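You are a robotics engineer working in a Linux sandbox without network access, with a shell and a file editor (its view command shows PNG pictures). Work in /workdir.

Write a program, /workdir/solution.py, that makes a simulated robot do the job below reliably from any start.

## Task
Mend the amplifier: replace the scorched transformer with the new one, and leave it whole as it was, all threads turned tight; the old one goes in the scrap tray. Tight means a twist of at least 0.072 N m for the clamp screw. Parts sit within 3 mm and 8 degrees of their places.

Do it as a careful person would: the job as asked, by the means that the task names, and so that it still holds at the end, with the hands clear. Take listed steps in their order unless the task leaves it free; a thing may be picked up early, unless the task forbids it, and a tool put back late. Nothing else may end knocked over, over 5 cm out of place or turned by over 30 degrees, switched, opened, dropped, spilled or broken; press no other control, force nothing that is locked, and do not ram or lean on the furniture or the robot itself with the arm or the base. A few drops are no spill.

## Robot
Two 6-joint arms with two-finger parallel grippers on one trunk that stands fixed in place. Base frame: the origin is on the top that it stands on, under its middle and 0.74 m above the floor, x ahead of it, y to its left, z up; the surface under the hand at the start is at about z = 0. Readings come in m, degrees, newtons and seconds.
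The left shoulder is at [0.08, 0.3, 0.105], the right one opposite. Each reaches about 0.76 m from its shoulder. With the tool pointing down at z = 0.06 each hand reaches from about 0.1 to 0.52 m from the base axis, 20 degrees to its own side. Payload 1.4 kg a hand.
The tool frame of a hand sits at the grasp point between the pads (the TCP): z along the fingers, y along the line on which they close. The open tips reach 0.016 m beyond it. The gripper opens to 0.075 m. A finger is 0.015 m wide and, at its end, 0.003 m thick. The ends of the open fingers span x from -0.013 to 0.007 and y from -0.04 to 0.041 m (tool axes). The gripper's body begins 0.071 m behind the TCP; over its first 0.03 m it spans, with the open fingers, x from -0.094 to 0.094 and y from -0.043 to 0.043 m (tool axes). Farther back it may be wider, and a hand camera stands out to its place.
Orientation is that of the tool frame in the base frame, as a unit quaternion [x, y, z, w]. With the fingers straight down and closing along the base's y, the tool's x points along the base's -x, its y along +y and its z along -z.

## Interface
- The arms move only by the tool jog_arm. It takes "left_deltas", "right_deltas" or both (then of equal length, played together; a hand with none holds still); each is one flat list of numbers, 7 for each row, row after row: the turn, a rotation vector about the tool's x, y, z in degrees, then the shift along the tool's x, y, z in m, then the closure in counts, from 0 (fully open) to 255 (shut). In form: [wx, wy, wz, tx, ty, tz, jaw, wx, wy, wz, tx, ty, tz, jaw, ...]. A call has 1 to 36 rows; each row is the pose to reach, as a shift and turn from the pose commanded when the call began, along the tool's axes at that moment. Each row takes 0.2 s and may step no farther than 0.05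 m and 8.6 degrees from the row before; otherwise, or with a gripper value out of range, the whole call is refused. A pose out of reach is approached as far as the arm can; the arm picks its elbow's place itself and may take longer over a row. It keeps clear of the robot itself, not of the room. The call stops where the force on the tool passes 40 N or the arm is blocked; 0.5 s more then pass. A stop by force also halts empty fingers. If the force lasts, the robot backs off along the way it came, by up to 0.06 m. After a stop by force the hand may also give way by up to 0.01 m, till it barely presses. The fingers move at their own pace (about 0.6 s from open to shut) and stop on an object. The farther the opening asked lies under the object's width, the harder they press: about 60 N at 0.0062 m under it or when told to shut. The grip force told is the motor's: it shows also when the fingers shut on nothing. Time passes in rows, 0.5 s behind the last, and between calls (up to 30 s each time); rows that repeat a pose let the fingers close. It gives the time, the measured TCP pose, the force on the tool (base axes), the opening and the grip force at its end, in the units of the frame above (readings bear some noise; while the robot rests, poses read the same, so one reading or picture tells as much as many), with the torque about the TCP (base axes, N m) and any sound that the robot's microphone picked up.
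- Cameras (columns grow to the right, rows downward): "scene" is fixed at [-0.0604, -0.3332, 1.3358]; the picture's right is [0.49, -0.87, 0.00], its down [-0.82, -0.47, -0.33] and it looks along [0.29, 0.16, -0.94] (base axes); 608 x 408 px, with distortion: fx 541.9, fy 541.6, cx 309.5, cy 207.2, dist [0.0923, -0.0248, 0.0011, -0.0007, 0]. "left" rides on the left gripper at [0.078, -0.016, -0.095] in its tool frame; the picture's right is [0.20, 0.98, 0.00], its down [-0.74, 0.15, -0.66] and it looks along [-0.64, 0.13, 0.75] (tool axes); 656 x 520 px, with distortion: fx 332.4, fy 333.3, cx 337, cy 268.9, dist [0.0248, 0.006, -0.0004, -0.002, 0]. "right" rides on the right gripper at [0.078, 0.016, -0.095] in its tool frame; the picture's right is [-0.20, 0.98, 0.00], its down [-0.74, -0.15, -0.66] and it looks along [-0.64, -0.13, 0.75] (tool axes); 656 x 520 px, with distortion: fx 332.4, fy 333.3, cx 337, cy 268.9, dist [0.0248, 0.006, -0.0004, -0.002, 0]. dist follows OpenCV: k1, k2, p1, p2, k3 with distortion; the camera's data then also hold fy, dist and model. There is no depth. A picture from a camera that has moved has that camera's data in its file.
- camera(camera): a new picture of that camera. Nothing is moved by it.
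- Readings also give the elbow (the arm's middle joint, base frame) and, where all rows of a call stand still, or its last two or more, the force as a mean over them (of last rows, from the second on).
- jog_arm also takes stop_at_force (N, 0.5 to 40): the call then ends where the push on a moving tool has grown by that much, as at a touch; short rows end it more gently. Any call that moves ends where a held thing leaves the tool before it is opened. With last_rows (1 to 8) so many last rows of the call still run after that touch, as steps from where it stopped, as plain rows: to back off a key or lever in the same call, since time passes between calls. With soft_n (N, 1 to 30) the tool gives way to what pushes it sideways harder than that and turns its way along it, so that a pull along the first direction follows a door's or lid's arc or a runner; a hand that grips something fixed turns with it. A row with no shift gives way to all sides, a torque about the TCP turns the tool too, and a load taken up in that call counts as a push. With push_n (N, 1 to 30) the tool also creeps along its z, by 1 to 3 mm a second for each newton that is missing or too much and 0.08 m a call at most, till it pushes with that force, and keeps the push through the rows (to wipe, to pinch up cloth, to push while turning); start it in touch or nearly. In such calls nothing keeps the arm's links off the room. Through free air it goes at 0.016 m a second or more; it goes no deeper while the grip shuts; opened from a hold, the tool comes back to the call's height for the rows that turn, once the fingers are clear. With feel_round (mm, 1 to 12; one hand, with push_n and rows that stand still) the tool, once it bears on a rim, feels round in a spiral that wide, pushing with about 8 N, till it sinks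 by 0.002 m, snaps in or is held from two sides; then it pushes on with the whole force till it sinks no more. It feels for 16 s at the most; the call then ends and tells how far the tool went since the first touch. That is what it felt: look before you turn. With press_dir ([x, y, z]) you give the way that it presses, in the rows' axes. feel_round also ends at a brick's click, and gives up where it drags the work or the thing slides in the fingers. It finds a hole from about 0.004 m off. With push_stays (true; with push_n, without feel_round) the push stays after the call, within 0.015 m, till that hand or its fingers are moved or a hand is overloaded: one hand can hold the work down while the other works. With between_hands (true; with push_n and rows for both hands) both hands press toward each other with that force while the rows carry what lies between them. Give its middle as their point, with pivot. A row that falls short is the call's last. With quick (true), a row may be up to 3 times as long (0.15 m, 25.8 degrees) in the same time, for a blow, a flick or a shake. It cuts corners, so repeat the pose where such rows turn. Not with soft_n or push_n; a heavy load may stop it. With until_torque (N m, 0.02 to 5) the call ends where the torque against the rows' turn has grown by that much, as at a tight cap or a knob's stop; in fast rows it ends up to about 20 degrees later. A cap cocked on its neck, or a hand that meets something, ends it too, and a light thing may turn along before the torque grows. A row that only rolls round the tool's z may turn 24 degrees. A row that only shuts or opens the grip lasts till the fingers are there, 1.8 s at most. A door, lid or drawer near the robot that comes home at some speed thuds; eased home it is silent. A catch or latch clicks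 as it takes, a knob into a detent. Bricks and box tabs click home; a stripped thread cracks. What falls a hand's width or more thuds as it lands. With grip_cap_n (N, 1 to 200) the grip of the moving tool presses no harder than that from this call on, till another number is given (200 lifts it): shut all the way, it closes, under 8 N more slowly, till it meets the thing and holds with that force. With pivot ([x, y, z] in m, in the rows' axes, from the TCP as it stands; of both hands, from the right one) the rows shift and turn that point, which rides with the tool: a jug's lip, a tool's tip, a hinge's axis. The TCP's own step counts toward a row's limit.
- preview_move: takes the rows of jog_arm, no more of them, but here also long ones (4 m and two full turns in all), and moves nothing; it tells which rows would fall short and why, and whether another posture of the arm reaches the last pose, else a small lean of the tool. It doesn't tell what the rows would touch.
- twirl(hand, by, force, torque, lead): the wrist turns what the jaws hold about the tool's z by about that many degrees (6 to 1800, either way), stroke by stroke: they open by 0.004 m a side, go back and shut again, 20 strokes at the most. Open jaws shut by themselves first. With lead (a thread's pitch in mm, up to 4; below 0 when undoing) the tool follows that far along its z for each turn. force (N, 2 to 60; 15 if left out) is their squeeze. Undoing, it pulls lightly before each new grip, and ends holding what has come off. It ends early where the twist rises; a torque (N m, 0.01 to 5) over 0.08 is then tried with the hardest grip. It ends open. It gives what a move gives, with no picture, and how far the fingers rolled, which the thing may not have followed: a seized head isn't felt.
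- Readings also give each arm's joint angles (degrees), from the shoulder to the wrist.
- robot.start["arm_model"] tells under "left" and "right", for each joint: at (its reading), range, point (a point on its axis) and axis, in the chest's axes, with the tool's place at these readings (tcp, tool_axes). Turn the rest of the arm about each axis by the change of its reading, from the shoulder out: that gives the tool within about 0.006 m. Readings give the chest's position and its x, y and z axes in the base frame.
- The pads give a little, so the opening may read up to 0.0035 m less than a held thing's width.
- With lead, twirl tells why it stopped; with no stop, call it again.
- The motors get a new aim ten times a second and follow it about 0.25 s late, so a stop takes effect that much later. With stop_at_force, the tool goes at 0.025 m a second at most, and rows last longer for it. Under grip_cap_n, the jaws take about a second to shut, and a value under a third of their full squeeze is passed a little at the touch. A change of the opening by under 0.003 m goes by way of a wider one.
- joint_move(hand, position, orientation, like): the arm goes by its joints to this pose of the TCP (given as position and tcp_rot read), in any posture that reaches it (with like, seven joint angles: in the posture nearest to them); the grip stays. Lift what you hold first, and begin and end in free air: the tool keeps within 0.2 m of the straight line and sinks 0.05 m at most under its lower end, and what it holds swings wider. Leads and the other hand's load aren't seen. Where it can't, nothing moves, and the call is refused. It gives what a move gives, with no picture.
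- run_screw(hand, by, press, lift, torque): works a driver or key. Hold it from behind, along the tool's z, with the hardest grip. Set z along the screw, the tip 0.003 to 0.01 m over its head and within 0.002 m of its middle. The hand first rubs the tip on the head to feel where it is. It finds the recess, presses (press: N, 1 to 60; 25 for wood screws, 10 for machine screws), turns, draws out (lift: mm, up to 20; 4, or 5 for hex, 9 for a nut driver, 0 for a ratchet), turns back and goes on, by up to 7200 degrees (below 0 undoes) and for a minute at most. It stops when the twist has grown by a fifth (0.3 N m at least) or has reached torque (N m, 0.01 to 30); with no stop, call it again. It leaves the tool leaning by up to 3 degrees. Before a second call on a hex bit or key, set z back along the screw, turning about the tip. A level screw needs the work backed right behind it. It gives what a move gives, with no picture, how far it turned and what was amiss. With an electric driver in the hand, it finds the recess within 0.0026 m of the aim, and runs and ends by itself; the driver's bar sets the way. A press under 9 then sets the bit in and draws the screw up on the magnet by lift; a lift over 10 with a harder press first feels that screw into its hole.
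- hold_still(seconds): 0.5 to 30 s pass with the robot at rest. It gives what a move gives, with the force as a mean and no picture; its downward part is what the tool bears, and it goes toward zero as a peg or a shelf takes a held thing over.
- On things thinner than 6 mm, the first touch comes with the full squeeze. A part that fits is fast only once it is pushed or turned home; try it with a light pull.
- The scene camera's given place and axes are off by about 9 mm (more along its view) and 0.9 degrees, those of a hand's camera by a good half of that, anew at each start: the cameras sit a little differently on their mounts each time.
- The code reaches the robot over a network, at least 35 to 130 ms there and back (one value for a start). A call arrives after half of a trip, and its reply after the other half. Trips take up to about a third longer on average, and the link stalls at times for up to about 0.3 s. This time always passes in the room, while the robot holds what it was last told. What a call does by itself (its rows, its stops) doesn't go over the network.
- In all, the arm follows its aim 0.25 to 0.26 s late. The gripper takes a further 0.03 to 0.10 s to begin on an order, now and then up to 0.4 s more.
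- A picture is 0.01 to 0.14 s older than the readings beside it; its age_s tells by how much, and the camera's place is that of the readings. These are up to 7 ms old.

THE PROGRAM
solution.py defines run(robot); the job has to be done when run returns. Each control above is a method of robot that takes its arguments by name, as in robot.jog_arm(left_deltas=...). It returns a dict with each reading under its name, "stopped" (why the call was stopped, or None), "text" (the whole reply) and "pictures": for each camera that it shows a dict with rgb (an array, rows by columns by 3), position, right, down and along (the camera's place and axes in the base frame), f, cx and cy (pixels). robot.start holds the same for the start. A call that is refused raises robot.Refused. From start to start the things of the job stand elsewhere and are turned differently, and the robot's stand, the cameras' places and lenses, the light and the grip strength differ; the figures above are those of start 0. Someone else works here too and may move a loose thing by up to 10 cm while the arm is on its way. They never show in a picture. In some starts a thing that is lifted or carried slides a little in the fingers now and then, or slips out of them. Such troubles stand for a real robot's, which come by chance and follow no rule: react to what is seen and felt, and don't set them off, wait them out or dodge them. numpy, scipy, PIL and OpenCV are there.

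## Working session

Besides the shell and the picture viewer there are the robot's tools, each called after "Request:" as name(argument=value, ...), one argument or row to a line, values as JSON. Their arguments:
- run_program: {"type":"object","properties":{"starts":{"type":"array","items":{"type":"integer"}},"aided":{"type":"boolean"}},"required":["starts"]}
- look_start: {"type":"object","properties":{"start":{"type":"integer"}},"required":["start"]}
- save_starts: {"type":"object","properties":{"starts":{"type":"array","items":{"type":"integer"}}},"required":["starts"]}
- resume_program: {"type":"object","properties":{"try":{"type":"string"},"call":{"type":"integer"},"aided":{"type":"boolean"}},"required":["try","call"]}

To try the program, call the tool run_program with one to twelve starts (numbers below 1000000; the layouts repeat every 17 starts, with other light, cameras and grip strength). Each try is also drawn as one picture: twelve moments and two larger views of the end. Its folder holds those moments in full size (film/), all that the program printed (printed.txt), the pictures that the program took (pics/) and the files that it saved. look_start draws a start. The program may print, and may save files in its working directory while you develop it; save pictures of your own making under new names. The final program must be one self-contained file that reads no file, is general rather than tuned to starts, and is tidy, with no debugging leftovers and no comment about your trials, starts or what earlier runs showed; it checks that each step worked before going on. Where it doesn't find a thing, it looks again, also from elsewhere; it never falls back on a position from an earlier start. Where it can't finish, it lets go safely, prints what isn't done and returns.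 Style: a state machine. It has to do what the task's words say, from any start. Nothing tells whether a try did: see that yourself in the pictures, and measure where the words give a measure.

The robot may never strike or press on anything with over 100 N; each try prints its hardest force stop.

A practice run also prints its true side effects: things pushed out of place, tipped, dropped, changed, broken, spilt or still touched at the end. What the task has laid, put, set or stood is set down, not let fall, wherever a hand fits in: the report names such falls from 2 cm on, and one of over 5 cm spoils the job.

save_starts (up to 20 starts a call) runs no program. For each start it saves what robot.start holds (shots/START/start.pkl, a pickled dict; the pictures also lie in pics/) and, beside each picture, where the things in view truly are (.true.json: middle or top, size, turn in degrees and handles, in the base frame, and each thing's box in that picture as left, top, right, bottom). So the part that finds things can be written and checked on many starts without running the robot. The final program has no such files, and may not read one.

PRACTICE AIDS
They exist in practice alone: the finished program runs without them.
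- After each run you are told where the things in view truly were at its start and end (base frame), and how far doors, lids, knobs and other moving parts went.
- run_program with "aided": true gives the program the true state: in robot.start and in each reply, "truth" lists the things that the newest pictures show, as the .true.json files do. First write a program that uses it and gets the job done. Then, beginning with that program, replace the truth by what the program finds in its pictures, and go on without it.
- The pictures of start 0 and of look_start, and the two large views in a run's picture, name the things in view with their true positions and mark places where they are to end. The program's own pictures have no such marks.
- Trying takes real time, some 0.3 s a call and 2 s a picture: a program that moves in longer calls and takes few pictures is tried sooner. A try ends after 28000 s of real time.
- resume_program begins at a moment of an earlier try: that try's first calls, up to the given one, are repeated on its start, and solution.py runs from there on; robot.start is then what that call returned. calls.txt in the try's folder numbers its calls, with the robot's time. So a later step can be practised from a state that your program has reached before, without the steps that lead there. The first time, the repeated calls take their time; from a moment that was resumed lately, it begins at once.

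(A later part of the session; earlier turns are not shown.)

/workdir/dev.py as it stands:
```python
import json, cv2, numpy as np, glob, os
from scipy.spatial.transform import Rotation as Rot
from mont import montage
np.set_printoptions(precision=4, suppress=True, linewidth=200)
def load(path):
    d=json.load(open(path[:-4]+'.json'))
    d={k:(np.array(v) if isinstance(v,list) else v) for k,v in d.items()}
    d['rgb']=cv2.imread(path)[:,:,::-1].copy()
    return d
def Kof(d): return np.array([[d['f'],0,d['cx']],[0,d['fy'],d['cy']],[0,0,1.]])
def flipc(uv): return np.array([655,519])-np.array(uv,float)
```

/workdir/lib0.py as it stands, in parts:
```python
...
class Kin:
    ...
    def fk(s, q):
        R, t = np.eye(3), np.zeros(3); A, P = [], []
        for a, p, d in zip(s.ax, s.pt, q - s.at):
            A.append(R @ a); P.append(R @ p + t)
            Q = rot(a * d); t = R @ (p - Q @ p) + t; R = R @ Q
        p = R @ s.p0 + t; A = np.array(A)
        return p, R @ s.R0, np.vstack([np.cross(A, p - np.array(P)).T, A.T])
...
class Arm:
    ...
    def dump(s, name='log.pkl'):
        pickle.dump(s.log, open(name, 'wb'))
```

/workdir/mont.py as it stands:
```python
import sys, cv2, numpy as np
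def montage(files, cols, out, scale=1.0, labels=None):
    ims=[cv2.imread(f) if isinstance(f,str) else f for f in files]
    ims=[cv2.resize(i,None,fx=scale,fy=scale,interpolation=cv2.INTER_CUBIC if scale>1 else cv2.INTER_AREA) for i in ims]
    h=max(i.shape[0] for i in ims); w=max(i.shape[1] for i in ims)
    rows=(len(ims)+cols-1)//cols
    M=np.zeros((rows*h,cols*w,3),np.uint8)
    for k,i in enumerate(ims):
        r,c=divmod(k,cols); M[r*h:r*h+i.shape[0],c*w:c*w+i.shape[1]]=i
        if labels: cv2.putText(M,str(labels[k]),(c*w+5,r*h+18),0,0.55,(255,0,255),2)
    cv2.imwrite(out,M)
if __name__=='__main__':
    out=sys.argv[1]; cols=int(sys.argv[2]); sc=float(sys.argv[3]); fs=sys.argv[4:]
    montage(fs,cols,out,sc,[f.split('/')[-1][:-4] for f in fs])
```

View /workdir/view/a.png

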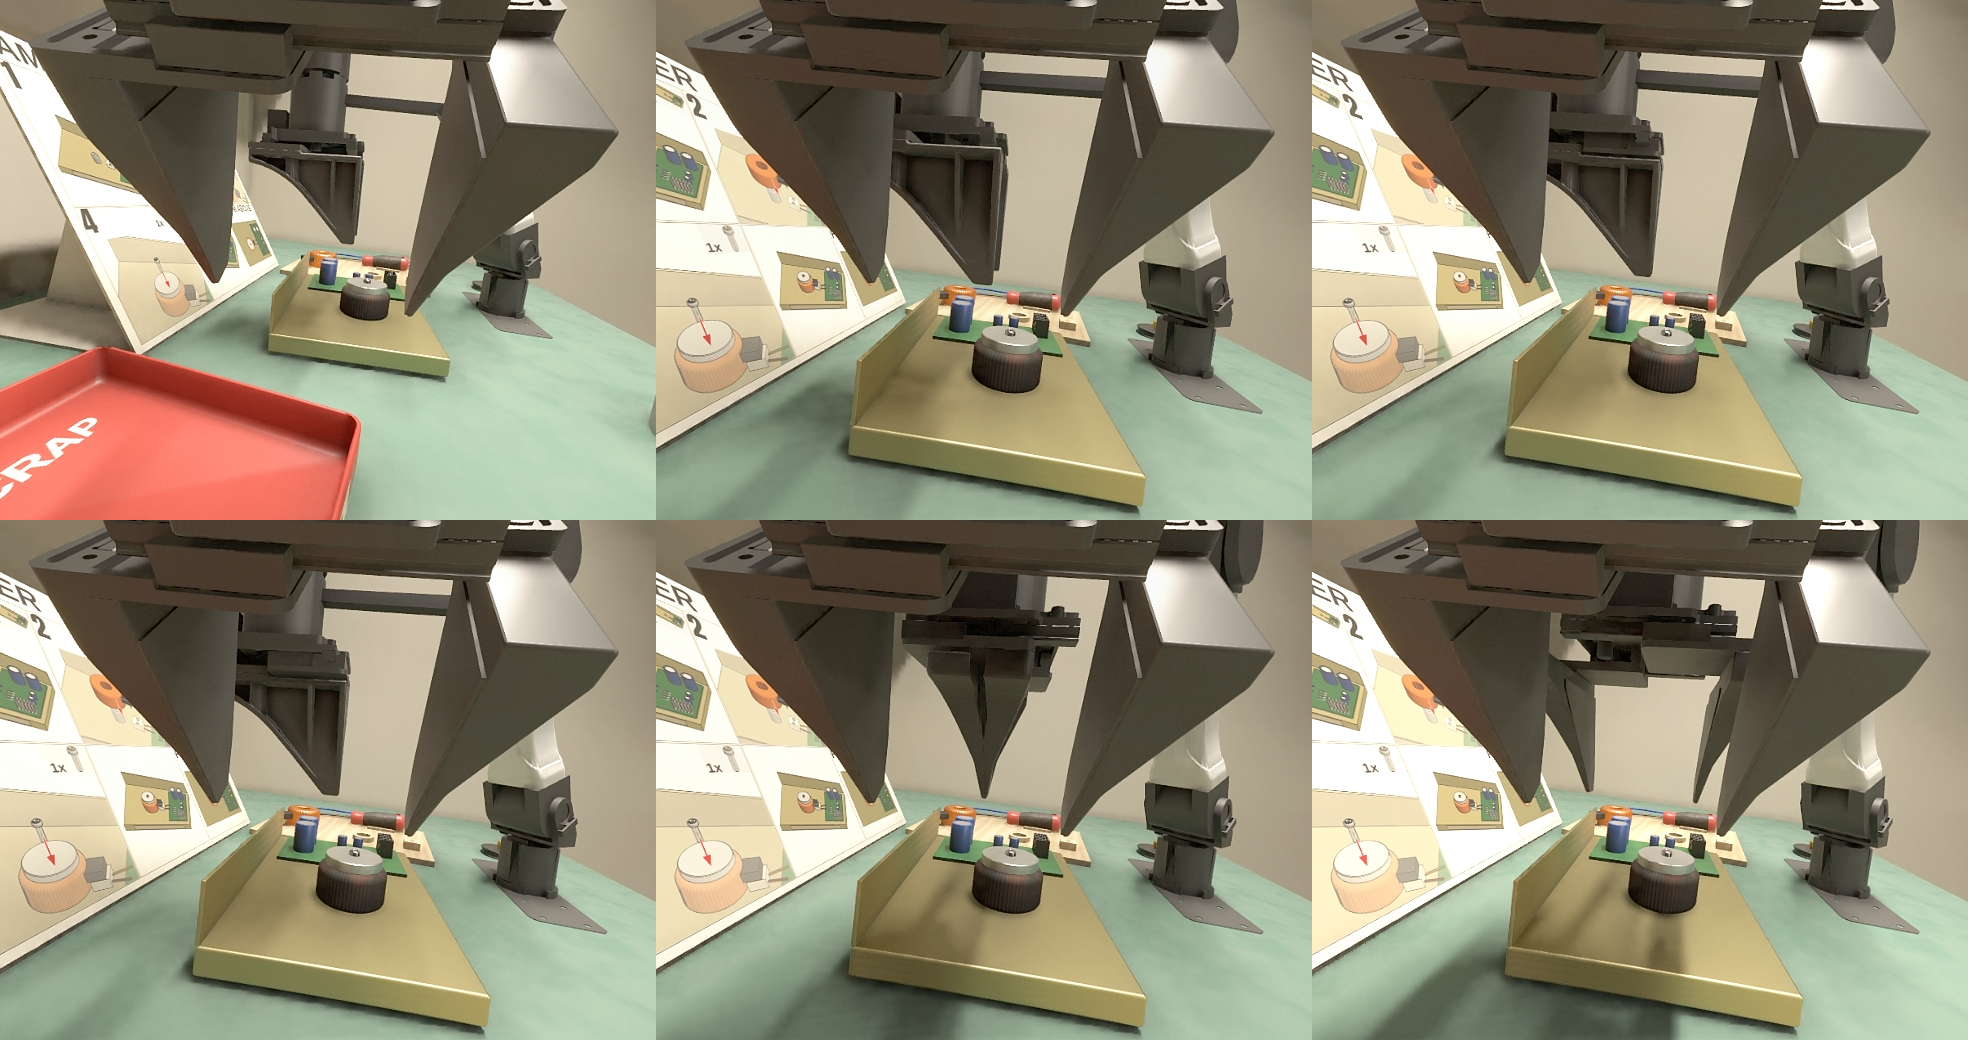

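```bash
cd /workdir; cat > vis0.py <<'E'
from dev import *
import pickle
from scipy.optimize import least_squares
def rot(v): return cv2.Rodrigues(np.asarray(v, float))[0]
def rotvec(R): return Rot.from_matrix(R).as_rotvec()
def rz(d): return rot([0, 0, np.radians(d)])

def project(d, X):
    x, y = X[:,0]/X[:,2], X[:,1]/X[:,2]
    k1,k2,p1,p2,k3 = d['dist']; r2 = x*x+y*y; g = 1+r2*(k1+r2*(k2+r2*k3))
    return np.stack([d['f']*(x*g+2*p1*x*y+p2*(r2+2*x*x))+d['cx'], d['fy']*(y*g+p1*(r2+2*y*y)+2*p2*x*y)+d['cy']],1)

P0 = dict(dx0=-.13,dx1=.13,dy0=-.085,dz=.022,db=.002, wy=.085, wz=.062, wi=.082,
  px0=.036,px1=.124,py0=-.07,py1=.07,pz=.024,
  c1x=.071,c1y=.05,c2x=.104,c2y=.05,cz=.056,cr=.0095, s1x=.105,s1y=.003,s2x=.105,s2y=-.018,sz=.040,sr=.005,
  ox=-.035,oy=-.008,oz=.060,orr=.024)
def seg(a,b,out,kind,step=.004):
    a,b=np.array(a,float),np.array(b,float); n=max(2,int(np.linalg.norm(b-a)/step))
    return (a,b,np.array(out,float),kind,n)
def model(P, eye, ns=None):
    """returns points, tangents, outward, kind"""
    X,T,O,K=[],[],[],[]
    def line(a,b,out,kind,n):
        a,b=np.array(a,float),np.array(b,float); s=(np.arange(n)+.5)/n
        X.append(a+s[:,None]*(b-a)); T.append(np.tile((b-a)/np.linalg.norm(b-a),(n,1))); O.append(np.tile(out,(n,1))); K.append(np.full(n,kind))
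    def circ(c,r,kind,n):
        a=np.arange(n)*2*np.pi/n; o=np.stack([np.cos(a),np.sin(a),0*a],1)
        X.append(np.array(c)+r*o); T.append(np.stack([-o[:,1],o[:,0],0*a],1)); O.append(o); K.append(np.full(n,kind))
    g=P
    if eye[0]>-.125: line([g['dx0'],-.083,g['dz']],[g['dx0'],.08,g['dz']],[-1,0,0],0,40)
    if eye[0]<.125: line([g['dx1'],-.083,g['dz']],[g['dx1'],.08,g['dz']],[1,0,0],0,40)
    if eye[1]>-.08: line([-.128,g['dy0'],g['dz']],[.128,g['dy0'],g['dz']],[0,-1,0],0,60)
    if eye[1]<.07:
        line([-.128,g['wy'],g['wz']],[.128,g['wy'],g['wz']],[0,1,0],0,60)
        line([g['dx0'],g['wi'],.026],[g['dx0'],g['wi'],.06],[-1,0,0],0,8)
    z=lambda hidden: g['pz'] if hidden else g['dz']
    line([g['px0'],-.068,z(eye[0]>.036)],[g['px0'],.068,z(eye[0]>.036)],[-1,0,0],1,40)
    line([g['px1'],-.068,z(eye[0]<.124)],[g['px1'],.068,z(eye[0]<.124)],[1,0,0],1,40)
    line([.038,g['py0'],z(eye[1]>-.07)],[.122,g['py0'],z(eye[1]>-.07)],[0,-1,0],1,26)
    line([.038,g['py1'],z(eye[1]<.07)],[.122,g['py1'],z(eye[1]<.07)],[0,1,0],1,26)
    circ([g['c1x'],g['c1y'],g['cz']],g['cr'],2,20); circ([g['c2x'],g['c2y'],g['cz']],g['cr'],2,20)
    circ([g['s1x'],g['s1y'],g['sz']],g['sr'],2,12); circ([g['s2x'],g['s2y'],g['sz']],g['sr'],2,12)
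    circ([g['ox'],g['oy'],g['oz']],g['orr'],3,40)
    return np.vstack(X),np.vstack(T),np.vstack(O).astype(float),np.concatenate(K)

def fingermask(d):
    g=cv2.GaussianBlur(d['rgb'],(0,0),1.5).max(2)
    m=(g<95).astype(np.uint8); m=cv2.morphologyEx(m,cv2.MORPH_OPEN,np.ones((5,5),np.uint8))
    m[440:]=1
    return cv2.dilate(m,np.ones((7,7),np.uint8))

def measure(d,X,T,O,K,R,t,L):
    Xc=X@R.T+t; ok=Xc[:,2]>.02
    Xc[~ok,2]=1
    uv=project(d,Xc); tg=project(d,Xc+1e-4*T@R.T)-uv; tg/=np.linalg.norm(tg,axis=1)[:,None]+1e-12
    n=np.stack([-tg[:,1],tg[:,0]],1); n*=np.sign(((project(d,Xc+1e-4*O@R.T)-uv)*n).sum(1))[:,None]
    H,W=d['rgb'].shape[:2]
    ok&=(uv[:,0]>4)&(uv[:,0]<W-5)&(uv[:,1]>4)&(uv[:,1]<H-5)&(np.abs(Xc[:,0]/Xc[:,2])<1.3)
    if 'img' not in d: d['img']=cv2.GaussianBlur(d['rgb'].astype(np.float32),(0,0),.8); d['mask']=fingermask(d)
    s=np.arange(-L-3,L+4.)
    prof=0
    for k in (-1.5,0,1.5):
        P=(uv[:,None]+s[None,:,None]*n[:,None]+k*tg[:,None]).astype(np.float32)
        prof=prof+cv2.remap(d['img'],P[...,0],P[...,1],cv2.INTER_LINEAR,borderMode=cv2.BORDER_REPLICATE)/3
    g=np.linalg.norm(prof[:,2:]-prof[:,:-2],axis=2)[:,1:-1]  # s[2:-2]
    lg=np.log(prof+10); a,b=lg[:,:-6],lg[:,6:]  # inside, outside for s[3:-3]
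    du=(b[...,0]-b[...,1])-(a[...,0]-a[...,1]); db=(b[...,2]-b[...,0])-(a[...,2]-a[...,0])
    gate=np.select([K[:,None]==0,K[:,None]==1,K[:,None]==2],[-du/.1,du/.2,db/.3],(a[...,2]-b[...,2])/.3)
    pk=(g[:,1:-1]>=g[:,2:])&(g[:,1:-1]>=g[:,:-2])
    sc=np.where(pk&(gate>.5),np.sqrt(g[:,1:-1])*np.minimum(gate,2)*np.exp(-.5*(s[3:-3]/L)**2),0)
    j=sc.argmax(1); i=np.arange(len(j)); ok&=(sc[i,j]>0)&(g[i,j+1]>8)
    den=g[i,j]-2*g[i,j+1]+g[i,j+2]; off=s[3:-3][j]+.5*(g[i,j]-g[i,j+2])/np.minimum(den,-1e-6)
    hit=uv+off[:,None]*n
    h=np.clip(np.nan_to_num(hit).astype(int),0,[W-1,H-1]); ok&=(d['mask'][h[:,1],h[:,0]]==0)|(K==3)|(K==2)
    return hit,n,ok

def fit(d,P,R,t,Ls=(30,20,12,6,4,3,3)):
    for L in Ls:
        X,T,O,K=model(P,-R.T@t)
        hit,n,ok=measure(d,X,T,O,K,R,t,L)
        ok&=K!=3
        X,hit,n=X[ok],hit[ok],n[ok]
        for it in range(8):
            Y=X@R.T; r=((project(d,Y+t)-hit)*n).sum(1)
            J=np.stack([((project(d,Y+t+(np.cross(e[:3],Y)+e[3:])*1e-6)-hit)*n).sum(1)-r for e in np.eye(6)],1)*1e6
            c=max(.5,L/3*.7**it); w=1/(1+(r/c)**2)**2
            A=J.T@(J*w[:,None])+np.diag([100]*3+[1e4]*3); x=-np.linalg.solve(A,J.T@(w*r))
            R=rot(x[:3])@R; t=t+x[3:]
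    return R,t,r
def draw(d,P,R,t,s=2):
    X,T,O,K=model(P,-R.T@t); hit,n,ok=measure(d,X,T,O,K,R,t,3)
    im=cv2.resize(d['rgb'][:,:,::-1],None,fx=s,fy=s,interpolation=cv2.INTER_CUBIC); Xc=X@R.T+t
    for p,o,z in zip(project(d,Xc),ok,Xc[:,2]):
        if z>.02 and np.abs(p).max()<2000: cv2.circle(im,tuple(int(round(v*16)) for v in (p+.5)*s-.5),20,(255,0,255) if o else (255,255,0),-1,cv2.LINE_AA,4)
    return im[::-1,::-1].copy()
E
cat > t2.py <<'E'
from vis0 import *
out={}
for run,c,yaw in [('003_start0',[.282,-.186,0],-115),('003_start11',[.287,-.157,0],-86)]:
    L=pickle.load(open(f'runs/{run}/log.pkl','rb'))[1:37]
    Rw,tw=rz(yaw),np.array(c); dR,dt=np.eye(3),np.zeros(3); ims=[]
    for d in L:
        Rc=Rot.from_matrix(np.stack([d['right'],d['down'],d['along']],1)).as_matrix(); pc=d['position']
        best=None
        for a,b in [(dR,dt),(np.eye(3),np.zeros(3))]:
            R0=a@Rc.T@Rw; t0=a@Rc.T@(tw-pc)+b
            R,t,r=fit(d,P0,R0,t0); sc=(np.abs(r)<1).sum()
            if best is None or sc>best[0]: best=sc,R,t,r
        sc,R,t,r=best
        dR=R@Rw.T@Rc; dt=t-dR@Rc.T@(tw-pc); d['fit']=R,t
        print(d['tag'],sc,len(r),np.median(np.abs(r)).round(2),(Rw@(-R.T@t)+tw-pc)*1000,np.degrees(rotvec(Rw@R.T@Rc.T)))
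        ims.append(draw(d,P0,R,t))
    out[run]=L
    montage([ims[1],ims[20]],2,f'view/{run}.png')
pickle.dump(out,open('fits.pkl','wb'))
E
python3 t2.py
```

```text
 116 145 0.12 [ 2.2009 -3.3541  8.6906] [ 0.0821 -0.0276  3.44  ]
 99 135 0.17 [ 3.4015 -7.6692  5.5588] [ 0.9457 -0.56    3.2553]
roll30 80 94 0.23 [ 6.6119 -2.5635  6.894 ] [0.3285 0.1176 3.1554]
roll60 101 116 0.09 [5.8049 0.7331 5.8072] [ 0.5536 -0.0903  2.9888]
roll90 118 129 0.06 [3.6368 5.5763 7.1858] [ 0.0231 -0.25    2.9876]
roll60 103 119 0.14 [3.4169 2.865  6.9039] [ 0.1714 -0.692   3.4222]
roll30 84 98 0.15 [ 6.4188 -2.3247  6.8953] [0.4879 0.0381 3.5408]
roll0 94 126 0.23 [ 3.2137 -7.1467  5.3379] [ 0.8832 -0.5347  3.4054]
roll-30 149 198 0.21 [ 1.2079 -4.7864  7.3816] [-0.1236 -0.2331  3.2871]
roll-60 154 204 0.25 [-5.9684 -3.0903  6.6586] [-0.4024 -1.0122  3.3061]
roll-90 123 191 0.73 [ 0.8936 -2.6832  8.5367] [0.383  1.5888 3.0714]
roll-60 136 196 0.38 [-2.1297 -4.364   7.4098] [-0.153   0.0152  3.2444]
roll-30 147 201 0.2 [ 1.9341 -5.4624  7.6093] [-0.1619 -0.2685  2.9264]
roll0 95 132 0.21 [ 3.7534 -8.0161  5.1534] [ 0.9355 -0.6617  3.0593]
rand 106 153 0.19 [-8.0267 -1.2325  7.2588] [ 0.1091 -1.8241  3.3347]
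rand 101 124 0.19 [ 9.6561 -4.213   5.7832] [1.5488 1.0785 3.2405]
rand 103 116 0.08 [-2.8803 -4.9598  7.7231] [-0.2198 -0.8841  3.2682]
rand 112 132 0.23 [ 5.8034 -8.3615  5.7019] [ 0.4386 -0.5173  3.6026]
rand 125 184 0.41 [-8.7592 -2.1933  7.5352] [-1.3905 -1.3082  3.3067]
rand 116 144 0.2 [ 4.5322 -5.3251  6.9804] [ 0.3695 -0.2477  3.3716]
rand 97 110 0.06 [5.1574 8.7886 6.429 ] [-0.0451  0.0654  3.249 ]
rand 106 112 0.13 [4.7518 0.1881 7.2769] [ 0.6505 -0.4829  3.2419]
rand 98 99 0.12 [ 7.4065 -0.5578  8.7804] [-0.936  -0.1184  3.3721]
rand 68 68 0.04 [6.619  4.6203 6.505 ] [ 1.0469 -1.4309  2.7089]
rand 179 232 0.19 [-5.5917 -3.3363  5.335 ] [-0.8562 -1.5979  3.0296]
rand 85 91 0.09 [3.9987 3.9145 7.6327] [ 0.0652 -0.4079  3.0173]
rand 152 193 0.21 [-3.627  -4.4273  9.3701] [-0.7543 -0.3233  3.3058]
rand 97 123 0.11 [ 6.5141 -1.5013  5.7707] [0.8352 0.3562 3.3298]
rand 77 77 0.09 [6.9569 0.7708 6.1193] [ 0.0519 -0.1893  3.13  ]
rand 114 154 0.16 [ 3.3664 -3.2353  7.0124] [-0.0337 -0.5609  3.6053]
rand 63 63 0.04 [3.183  4.9387 7.1257] [-0.2478  0.1103  3.1928]
rand 88 105 0.17 [-5.3147 -7.2338  5.6273] [-0.0065 -1.3348  3.2278]
rand 130 195 0.44 [-3.3955 -3.5085  8.1039] [-0.0686 -1.5272  3.9272]
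rand 84 100 0.19 [ 1.8025 -3.3591  8.8924] [-0.5738  0.185   3.4741]
rand 179 199 0.2 [ 7.7077 -5.425   4.4984] [0.7592 0.5774 3.991 ]
rand 119 177 0.17 [ -1.4429 -10.5426   6.4078] [-0.407  -1.0334  3.3492]
 115 143 0.16 [-2.8339 -5.6759 13.3696] [-0.095   2.1851  1.1009]
 119 160 0.22 [-1.1378 -5.9954 13.3459] [-0.1507  2.5517  1.0007]
roll30 107 124 0.21 [  2.05   -12.4142   7.9898] [0.2835 2.8232 0.6531]
roll60 108 119 0.15 [  2.6721 -12.0185   6.9186] [-0.5851  1.9498  0.7233]
roll90 104 121 0.08 [ 6.7176 -9.6655  6.1817] [-1.1127  1.7948  0.7625]
roll60 108 114 0.14 [  3.3914 -10.7451   6.8587] [-0.5862  2.1759  1.289 ]
roll30 91 104 0.16 [  2.123  -11.7203   8.7704] [0.187  2.9707 1.2715]
roll0 128 175 0.23 [-1.0634 -6.0457 12.6767] [-0.186   2.6264  1.3327]
roll-30 131 168 0.14 [-4.6931 -1.6526 12.7074] [0.1689 2.1996 1.4263]
roll-60 124 170 0.49 [-0.2741  1.9133 12.4982] [0.6823 2.846  1.0041]
roll-90 117 145 0.19 [10.346   4.7579 14.2057] [0.5167 5.2742 1.3465]
roll-60 118 167 0.49 [ 1.4228  0.894  12.9578] [0.7341 3.0555 0.6131]
roll-30 156 192 0.17 [-4.4745 -2.6779 12.4168] [0.317  1.9564 0.9942]
roll0 127 169 0.19 [-0.9888 -6.6751 12.588 ] [-0.162   2.5568  0.6969]
rand 138 202 0.1 [10.7374  9.1375 14.0794] [0.0643 3.0063 1.2396]
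rand 147 200 0.22 [ 0.4439 -4.5852 13.069 ] [-0.609   2.0003  0.2266]
rand 115 136 0.2 [  4.4084 -14.3763   5.3672] [1.2451 2.3803 1.7191]
rand 147 196 0.3 [-1.6232 -2.0392 14.9147] [0.7135 2.3614 1.2191]
rand 96 112 0.08 [ -3.5023 -14.4545   8.5832] [-0.0318  1.7824  1.3343]
rand 107 126 0.12 [-4.9861  4.4907 13.802 ] [0.5751 1.4222 1.4931]
rand 103 138 0.33 [  1.2982 -13.543   11.5893] [-0.0243  3.066   1.0628]
rand 75 75 0.05 [ 0.8433 -8.8398  9.3711] [-0.8753  0.08    0.6577]
rand 107 124 0.07 [ 1.1958 -9.4406  9.6361] [-0.2744  1.7389  1.1892]
rand 82 88 0.07 [-2.361  -8.453   5.8982] [-1.806   1.6225  1.6273]
rand 69 69 0.06 [  6.6566 -18.2504   5.2655] [ 1.0361  0.8235 -0.1155]
rand 97 119 0.07 [-2.9    -4.0599 13.4679] [0.5856 2.15   1.3829]
rand 73 74 0.06 [  2.0107 -11.6259   8.5259] [-0.7387  1.0777  0.4015]
rand 143 176 0.07 [-8.8058 -3.2313 11.9277] [0.9875 1.6393 1.6126]
rand 110 153 0.33 [ 5.1395 -4.8645 14.933 ] [0.074  3.5715 0.9435]
rand 68 68 0.04 [  1.2686 -10.7646   5.775 ] [-1.3848  1.582   1.1749]
rand 134 171 0.1 [ -1.5308 -11.2939  10.7077] [-1.3592  2.0284  1.4508]
rand 69 70 0.07 [-20.4789 -14.4406   7.2613] [-1.1364 -3.0988  0.6158]
rand 126 173 0.36 [-7.0779 -0.9479 12.5454] [0.6345 1.0065 1.9493]
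rand 139 210 0.32 [-2.6714  1.6536 15.3323] [1.3859 0.8342 1.2278]
rand 76 89 0.11 [-4.7102 -8.1494 10.299 ] [-0.6463  2.2579  1.3254]
rand 105 140 0.14 [ 11.839  -12.5246  13.7387] [-0.6194  5.0905  1.4018]
```

View /workdir/view/003_start11.png

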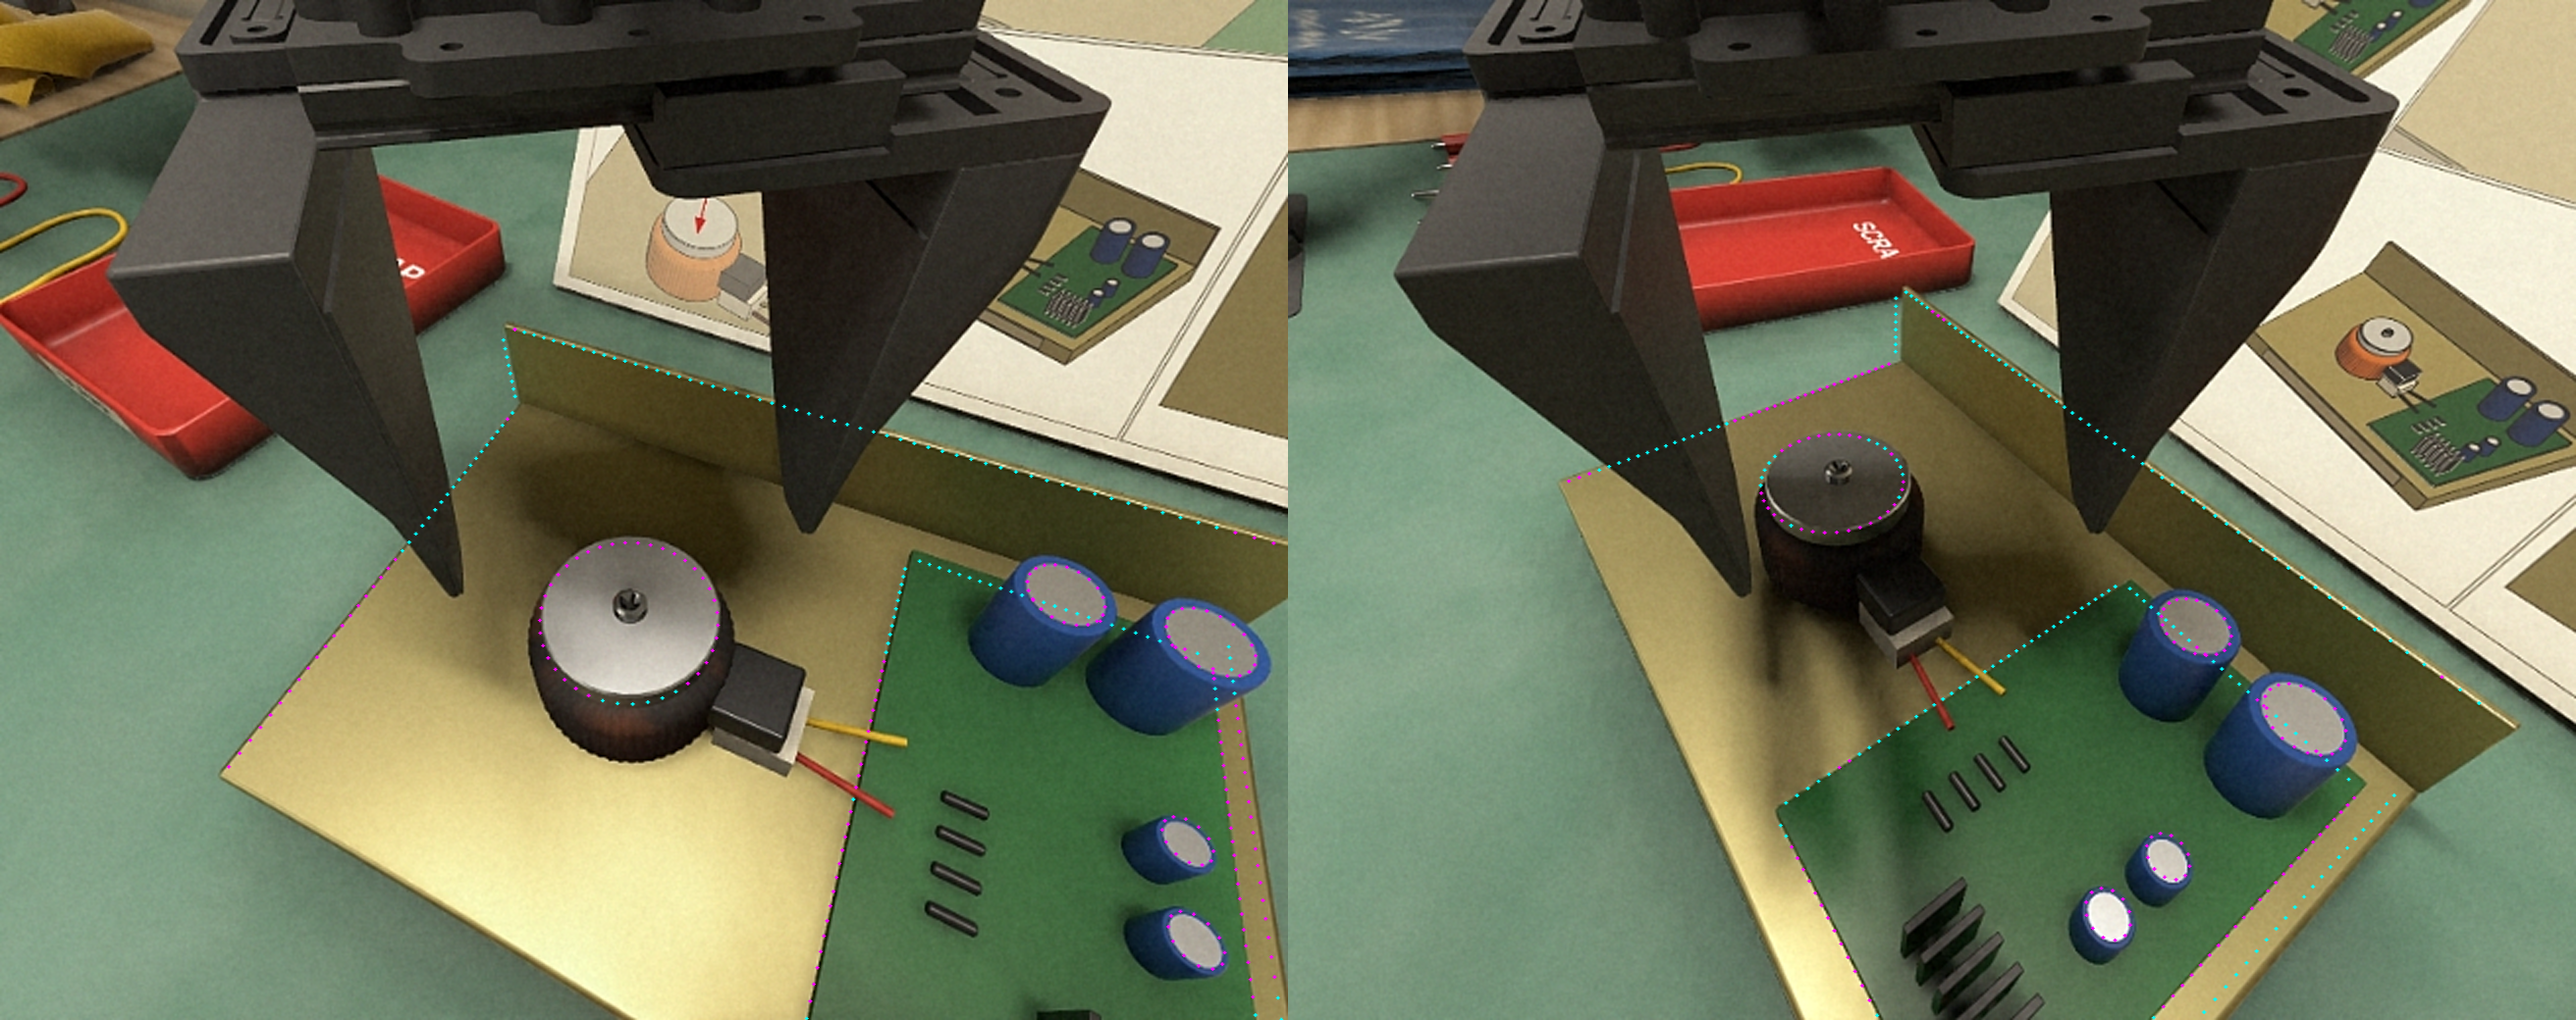

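```bash
cd /workdir; cat > t3.py <<'E'
from vis0 import *
import vis0
out=pickle.load(open('fits.pkl','rb'))
ALL=[]
for run,L in out.items():
    S=np.stack([cv2.GaussianBlur(d['rgb'],(0,0),1).max(2) for d in L]); m=(np.percentile(S,70,axis=0)<95).astype(np.uint8); m[440:]=1
    m=cv2.dilate(m,np.ones((9,9),np.uint8)); cv2.imwrite(f'view/m{run}.png',m*255)
    for d in L: d['mask']=m; ALL.append(d)
P=dict(P0); P['py1']=.072; P['dx1']=.13
free=[k for k in P if k not in ('dx0','dx1','dy0','dz','db')]
for outer,Lw in enumerate([10,8,6,5,4,3,3,3]):
    H=np.zeros((len(free),)*2); b=np.zeros(len(free)); tot=[]
    for d in ALL:
        R,t=d['fit']; R,t,_=fit(d,P,R,t,(Lw,Lw) if outer<5 else (3,)); d['fit']=R,t; eye=-R.T@t
        X,T,O,K=model(P,eye); hit,n,ok=measure(d,X,T,O,K,R,t,Lw)
        f=lambda X,e=np.zeros(6): ((project(d,X@R.T+t+np.cross(e[:3],X@R.T)+e[3:])-hit)*n).sum(1)[ok]
        r=f(X); Jp=np.stack([f(X,e*1e-6)-r for e in np.eye(6)],1)*1e6
        Jm=np.stack([f(model({**P,k:P[k]+1e-6},eye)[0])-r for k in free],1)*1e6
        w=1/(1+(r/(Lw/3))**2)**2*np.where(K[ok]==3,.3,1)
        A=Jp.T@(Jp*w[:,None]); B=Jp.T@(Jm*w[:,None]); C=Jm.T@(Jm*w[:,None]); Ai=np.linalg.inv(A)
        H+=C-B.T@Ai@B; b+=Jm.T@(w*r)-B.T@Ai@(Jp.T@(w*r)); tot.append(r)
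    x=-np.linalg.solve(H+1e4*np.eye(len(free)),b)
    for k,v in zip(free,x): P[k]+=v
    print(outer,np.median(np.abs(np.concatenate(tot))),len(np.concatenate(tot)))
print({k:round(float(v)*1000,2) for k,v in P.items()})
pickle.dump(P,open('P.pkl','wb')); pickle.dump(out,open('fits2.pkl','wb'))
L=out['003_start11']; montage([draw(L[i],P,*L[i]['fit'],s=1.5) for i in (1,20)],2,'view/a.png')
E
python3 t3.py
```

```text
0 0.4462147206008854 16572
1 0.20282811671235798 16342
2 0.16918100416471096 16155
3 0.1638736873841043 16093
4 0.1593902558065011 16006
5 0.15130814909622592 15845
6 0.1492776274658587 15829
7 0.1501453071819621 15873
{'dx0': -130.0, 'dx1': 130.0, 'dy0': -85.0, 'dz': 22.0, 'db': 2.0, 'wy': 85.12, 'wz': 62.65, 'wi': 82.3, 'px0': 35.32, 'px1': 121.41, 'py0': -70.93, 'py1': 70.58, 'pz': 25.96, 'c1x': 68.57, 'c1y': 45.53, 'c2x': 100.96, 'c2y': 45.54, 'cz': 59.02, 'cr': 9.5, 's1x': 103.07, 's1y': -0.02, 's2x': 103.07, 's2y': -20.26, 'sz': 40.71, 'sr': 4.65, 'ox': -35.68, 'oy': -7.95, 'oz': 60.1, 'orr': 23.93}
```

View /workdir/view/a.png

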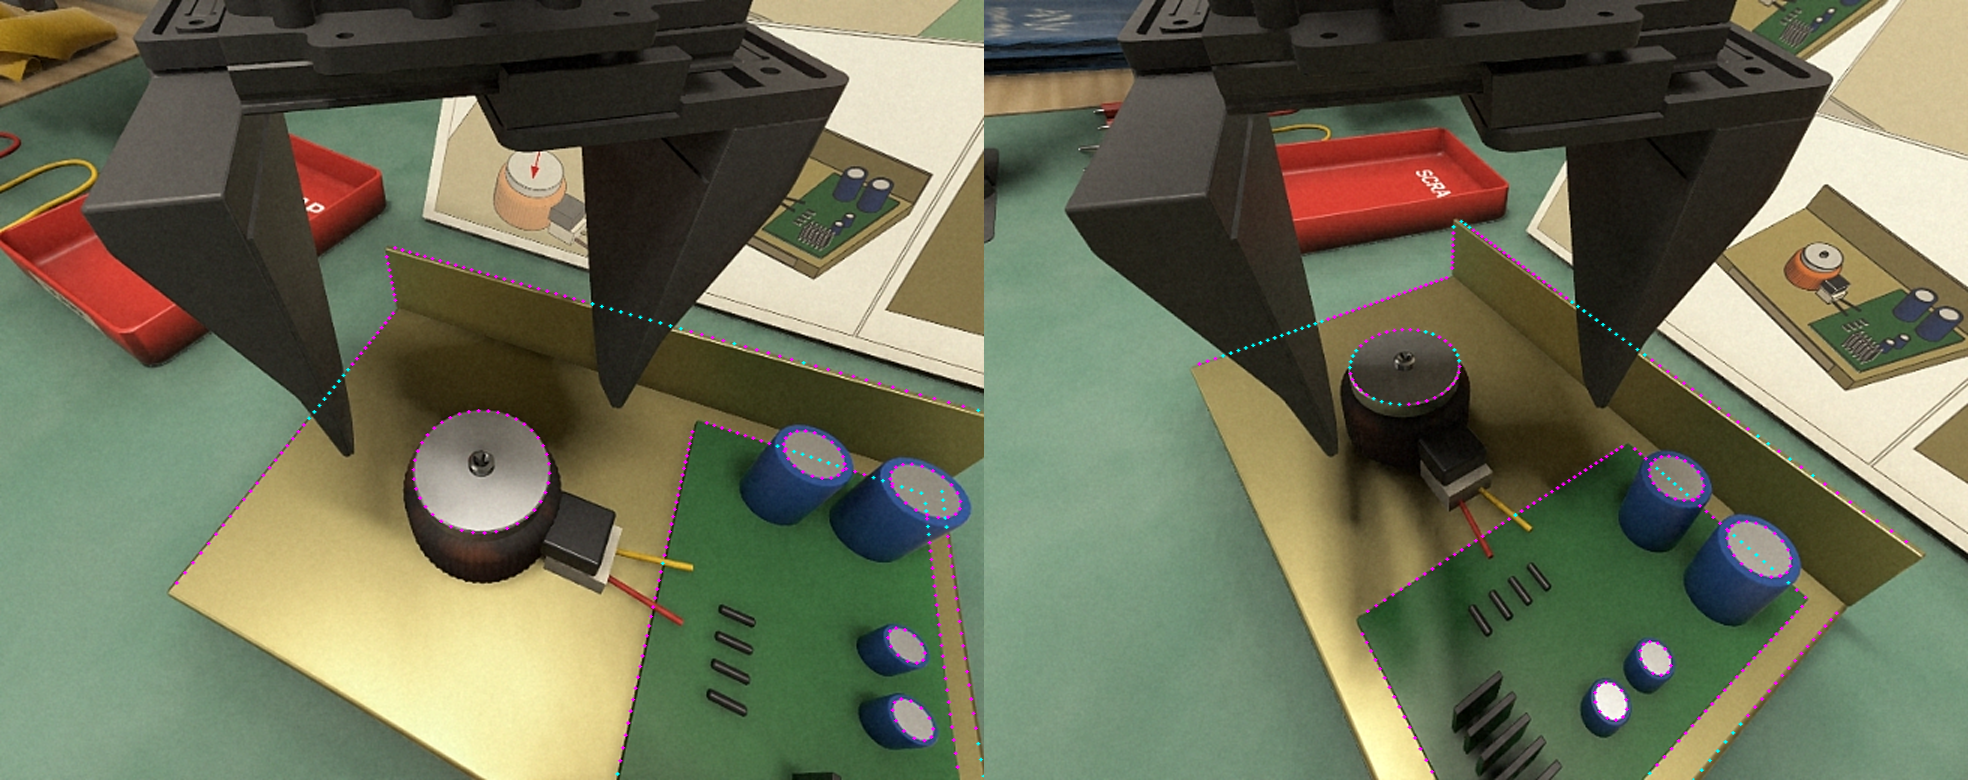

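```bash
cd /workdir; sed -i "s/z=lambda hidden: g\['pz'\] if hidden else g\['dz'\]/z=lambda hidden: g['pz'] if hidden else g['pb']/" vis0.py
sed -i "s/^out=pickle.load(open('fits.pkl','rb'))/out=pickle.load(open('fits2.pkl','rb'))/; s/^P=dict(P0).*/P=pickle.load(open('P.pkl','rb')); P.update(pb=.023,px0=.035,px1=.120,py0=-.07,py1=.07,oz=.060,oy=-.008)/; s/^free=.*/free=[k for k in P if k not in ('px0','px1','oy','oz','db')]/; s/\[10,8,6,5,4,3,3,3\]/[5,4,3,3,3,3]/" t3.py; python3 t3.py
cat > t4.py <<'E'
from vis0 import *
from lib0 import Kin
out=pickle.load(open('fits2.pkl','rb'))
for run,c,yaw,st in [('003_start0',[.282,-.186,0],-115,0),('003_start11',[.287,-.157,0],-86,11)]:
    L=out[run]; kin=Kin(pickle.load(open(f'shots/{st}/start.pkl','rb')),'right')
    Rw,tw=rz(yaw),np.array(c)
    d=L[0]; Rc=Rot.from_matrix(np.stack([d['right'],d['down'],d['along']],1)).as_matrix()
    Rm=d['R'].T@Rc; pm=d['R'].T@(d['position']-d['p']); print('mount',pm,Rm.T)
    Q=np.array([d['q'] for d in L]); S=np.sign(np.diff(np.vstack([Q[:1],Q]),axis=0))
    def res(x,use):
        r=[]
        for d,s in zip(L,S):
            dq=x[:6]+x[18:24]*s*use[0]
            p,R,J=kin.fk(d['q']); 
            dq=dq+use[1]*x[24:30]*J[2]*10
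            p2,R2,_=kin.fk(d['q']+dq); p2=p2+d['p']-p
            pc=p2+R2@(pm+x[6:9]); Rc=R2@rot(x[9:12])@Rm
            Ro=rot(x[12:15])@Rw; to=tw+x[15:18]
            Rf,tf=d['fit']
            pt=np.array([-.035,-.008,.06])
            r.append(np.r_[(Rc.T@(Ro@pt+to-pc)-(Rf@pt+tf))*1000, np.degrees(rotvec(Rc.T@Ro@Rf.T))])
        return np.array(r)
    for use in [(0,0),(1,0),(0,1),(1,1)]:
        pri=np.r_[[1/.05]*6,[1/.005]*3,[1/.01]*3,1/.0005,1/.0005,1/.005,[1/.0004]*2,1/.0002,[1/.01]*12]*.3
        s=least_squares(lambda x:np.r_[res(x,use).ravel(),x*pri],np.zeros(30),loss='soft_l1',f_scale=.5,x_scale=.01)
        x=s.x; r=res(x,use)
        print(use,'rms',r.std(0),'\n  dq',np.degrees(x[:6]).round(2),'mount',(x[6:9]*1000).round(1),np.degrees(x[9:12]).round(2),'obj',np.degrees(x[12:15]).round(2),(x[15:18]*1000).round(1),'\n  backl',np.degrees(x[18:24]).round(2),'grav',np.degrees(x[24:]).round(2))
    print(r.round(2)[:14])
E
python3 t4.py
```

```text
0 0.22150996327200548 16125
1 0.17578928917405678 15952
2 0.15858371555501655 15802
3 0.15771508216682842 15775
4 0.15738165378324637 15769
5 0.1556503772724083 15765
{'dx0': -128.02, 'dx1': 128.56, 'dy0': -83.86, 'dz': 21.81, 'db': 2.0, 'wy': 83.77, 'wz': 62.18, 'wi': 81.11, 'px0': 35.0, 'px1': 120.0, 'py0': -70.1, 'py1': 69.59, 'pz': 25.85, 'c1x': 67.8, 'c1y': 44.64, 'c2x': 99.7, 'c2y': 44.65, 'cz': 58.8, 'cr': 9.36, 's1x': 101.81, 's1y': -0.17, 's2x': 101.82, 's2y': -20.09, 'sz': 40.68, 'sr': 4.58, 'ox': -34.75, 'oy': -8.0, 'oz': 60.0, 'orr': 23.54, 'pb': 22.86}
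mount [ 0.0783  0.016  -0.0951] [[-0.2013  0.9795 -0.0011]
 [-0.7389 -0.1526 -0.6564]
 [-0.6431 -0.1313  0.7544]]
(0, 0) rms [0.9042 0.522  0.5786 0.3978 0.2719 0.2098] 
  dq [ 0.19  0.4   0.3  -0.39 -0.33 -2.9 ] mount [-1.6 -1.  -7.4] [ 0.02 -0.29 -0.08] obj [ 0.06  0.23 -0.09] [-0.5 -0.2  0.2] 
  backl [0. 0. 0. 0. 0. 0.] grav [0. 0. 0. 0. 0. 0.]
(1, 0) rms [0.7307 0.3806 0.4856 0.3829 0.2308 0.205 ] 
  dq [ 0.11  0.61 -0.14 -0.05 -0.37 -3.01] mount [-1.8 -1.  -6.5] [ 0.02 -0.29 -0.08] obj [ 0.05  0.35 -0.07] [-0.1 -0.   0.3] 
  backl [-0.13 -0.01  0.01 -0.06 -0.04 -0.06] grav [0. 0. 0. 0. 0. 0.]
(0, 1) rms [0.8338 0.4625 0.4951 0.3847 0.2525 0.2009] 
  dq [ 0.17 -0.91  0.46  0.07 -0.4  -3.  ] mount [-1.8 -1.1 -4.2] [ 0.01 -0.04 -0.08] obj [ 0.18  0.06 -0.01] [-1.1 -0.3  0. ] 
  backl [-0. -0.  0. -0.  0.  0.] grav [ 0.   -0.26  0.13 -0.57 -0.43  0.22]
(1, 1) rms [0.6799 0.3549 0.4661 0.3925 0.2195 0.2094] 
  dq [ 0.08 -0.38 -0.18  0.24 -0.43 -3.05] mount [-1.9 -1.  -3.7] [ 0.04 -0.03 -0.08] obj [ 0.15  0.1  -0.05] [-0.1 -0.   0.1] 
  backl [-0.13 -0.02 -0.01 -0.04 -0.04 -0.07] grav [ 0.   -0.16  0.03 -0.45 -0.45  0.37]
[[ 0.34 -0.21 -0.23 -0.03 -0.21 -0.26]
 [-1.1  -0.59  0.74 -0.57  0.03  0.04]
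 [-0.33  0.02 -0.21  0.57  0.06 -0.07]
 [-0.19 -0.16  0.01  0.17  0.19 -0.04]
 [ 0.13  0.28  0.18  0.33  0.07  0.08]
 [ 0.54 -0.08 -0.05  0.26  0.13 -0.04]
 [-0.97  1.05 -1.36  1.17  0.33 -0.23]
 [-1.69 -0.59  1.27 -0.52  0.06  0.22]
 [-0.34 -0.23  0.42 -0.11 -0.31 -0.05]
 [ 0.18 -0.37 -0.3  -0.43  0.01 -0.02]
 [-0.15  0.01 -0.2  -0.66  0.1   0.29]
 [-0.09 -0.05 -0.1  -0.44 -0.1  -0.17]
 [-0.38  0.26  0.22 -0.25 -0.26 -0.05]
 [-1.8  -0.2   1.03 -0.63  0.1   0.16]]
mount [ 0.0783  0.0159 -0.0949] [[-0.2029  0.9792 -0.0013]
 [-0.739  -0.154  -0.6558]
 [-0.6424 -0.1321  0.7549]]
(0, 0) rms [0.7965 0.7109 1.1422 0.5127 0.3556 0.2751] 
  dq [-1.03  0.41  0.73  0.46 -1.66 -1.29] mount [  4.9   2.7 -11.4] [-0.3   0.68 -0.11] obj [ 0.08  0.47 -0.59] [-4.5 -0.2  0.1] 
  backl [0. 0. 0. 0. 0. 0.] grav [0. 0. 0. 0. 0. 0.]
(1, 0) rms [0.5511 0.6191 1.2244 0.5088 0.3505 0.2655] 
  dq [-1.18  0.59  0.44  0.54 -1.64 -1.2 ] mount [  4.6   2.6 -11.1] [-0.29  0.71 -0.1 ] obj [ 0.07  0.46 -0.82] [-3.3 -0.2  0.1] 
  backl [-0.15 -0.04 -0.04 -0.07 -0.04 -0.03] grav [0. 0. 0. 0. 0. 0.]
(0, 1) rms [0.7367 0.7105 1.1572 0.5219 0.3518 0.2726] 
  dq [-0.96 -0.8   1.59  0.36 -1.67 -1.33] mount [  4.5   2.7 -10.6] [-0.29  0.81 -0.11] obj [ 0.22  0.22 -0.48] [-5.1 -0.3  0. ] 
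  backl [ 0.  0.  0.  0. -0. -0.] grav [ 0.   -0.22  0.18 -0.45 -0.08  0.61]
(1, 1) rms [0.5425 0.6324 1.2433 0.5271 0.3422 0.265 ] 
  dq [-1.26  0.14  0.61  0.5  -1.65 -1.28] mount [  4.4   2.7 -10.1] [-0.26  0.77 -0.11] obj [ 0.18  0.23 -0.82] [-2.7 -0.2  0. ] 
  backl [-0.14 -0.05 -0.05 -0.06 -0.06 -0.04] grav [ 0.   -0.05  0.04 -0.27  0.01  0.6 ]
[[ 0.52 -0.86 -0.08  0.3  -0.09 -0.17]
 [ 0.82  0.04 -0.07  0.02 -0.02 -0.27]
 [-0.59 -0.47  0.46  0.18 -0.16 -0.01]
 [-0.45 -0.05 -0.28  0.91  0.08 -0.09]
 [-0.36 -0.64  0.93  0.24  0.7   0.37]
 [-0.21  0.1  -0.31  0.83  0.13 -0.12]
 [-0.25 -0.44  0.26  0.31 -0.04 -0.11]
 [-0.31 -0.12 -0.1   0.07 -0.09 -0.22]
 [-0.28  1.8  -1.94 -0.22  0.45  0.39]
 [-0.17 -0.33 -0.13 -0.67  0.22 -0.02]
 [-0.08  0.35 -0.04 -0.49  0.11 -0.  ]
 [-0.61 -0.06 -0.08 -0.58  0.1  -0.08]
 [-0.04  1.5  -2.02 -0.19  0.42  0.45]
 [-0.47  0.06  0.37  0.04 -0.25 -0.04]]
```

```bash
cd /workdir; cat > t5.py <<'E'
from vis0 import *
out=pickle.load(open('fits2.pkl','rb')); P=pickle.load(open('P.pkl','rb'))
for run,L in out.items():
    E=[]
    for d in L:
        R,t=d['fit']; X,T,O,K=model(P,-R.T@t); hit,n,ok=measure(d,X,T,O,K,R,t,3); k=ok&(K==3)
        if k.sum()<20: continue
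        f=lambda e: ((project(d,X@R.T+t+e)-hit)*n).sum(1)[k]
        s=least_squares(f,np.zeros(3),loss='cauchy',f_scale=.3,x_scale=1e-3); c=R@[P['ox'],P['oy'],P['oz']]+t
        E.append(np.r_[(project(d,(c+s.x)[None])-project(d,c[None]))[0],(np.linalg.norm(c+s.x)-np.linalg.norm(c))*1000])
    E=np.array(E); print(run,E.mean(0),E.std(0),L[0]['f'])
L=pickle.load(open('runs/003_start11/log.pkl','rb'))
ims=[]
for d in L[-7:]:
    print(d['tag'],d['width'])
for i in (-7,-6,-5,-4):
    im=(255*(L[i]['rgb'][:,:,::-1]/255.)**.6).astype(np.uint8)
    im=cv2.resize(im[170:420,170:490],None,fx=3,fy=3,interpolation=cv2.INTER_CUBIC)
    for x in range(180,490,20): cv2.putText(im,str(x),((x-170)*3,12),0,.4,(255,0,255)); cv2.line(im,((x-170)*3+1,0),((x-170)*3+1,20),(255,0,255))
    for y in range(180,420,20): cv2.putText(im,str(y),(0,(y-170)*3),0,.4,(255,0,255)); cv2.line(im,(0,(y-170)*3+1),(20,(y-170)*3+1),(255,0,255))
    ims.append(im)
montage(ims,2,'view/a.png')
E
python3 t5.py
```

```text
003_start0 [-0.1085 -0.1016 -0.2791] [1.0242 0.5409 0.8809] 332.4
003_start11 [ 0.1399  0.3294 -0.2342] [0.5658 0.8922 1.4206] 332.4
jaw0 0.0749
jaw128 0.0371
jaw225 0.0079
jaw255 0.0
jaw255 0.0
jaw225 0.0079
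jaw0 0.0749
```

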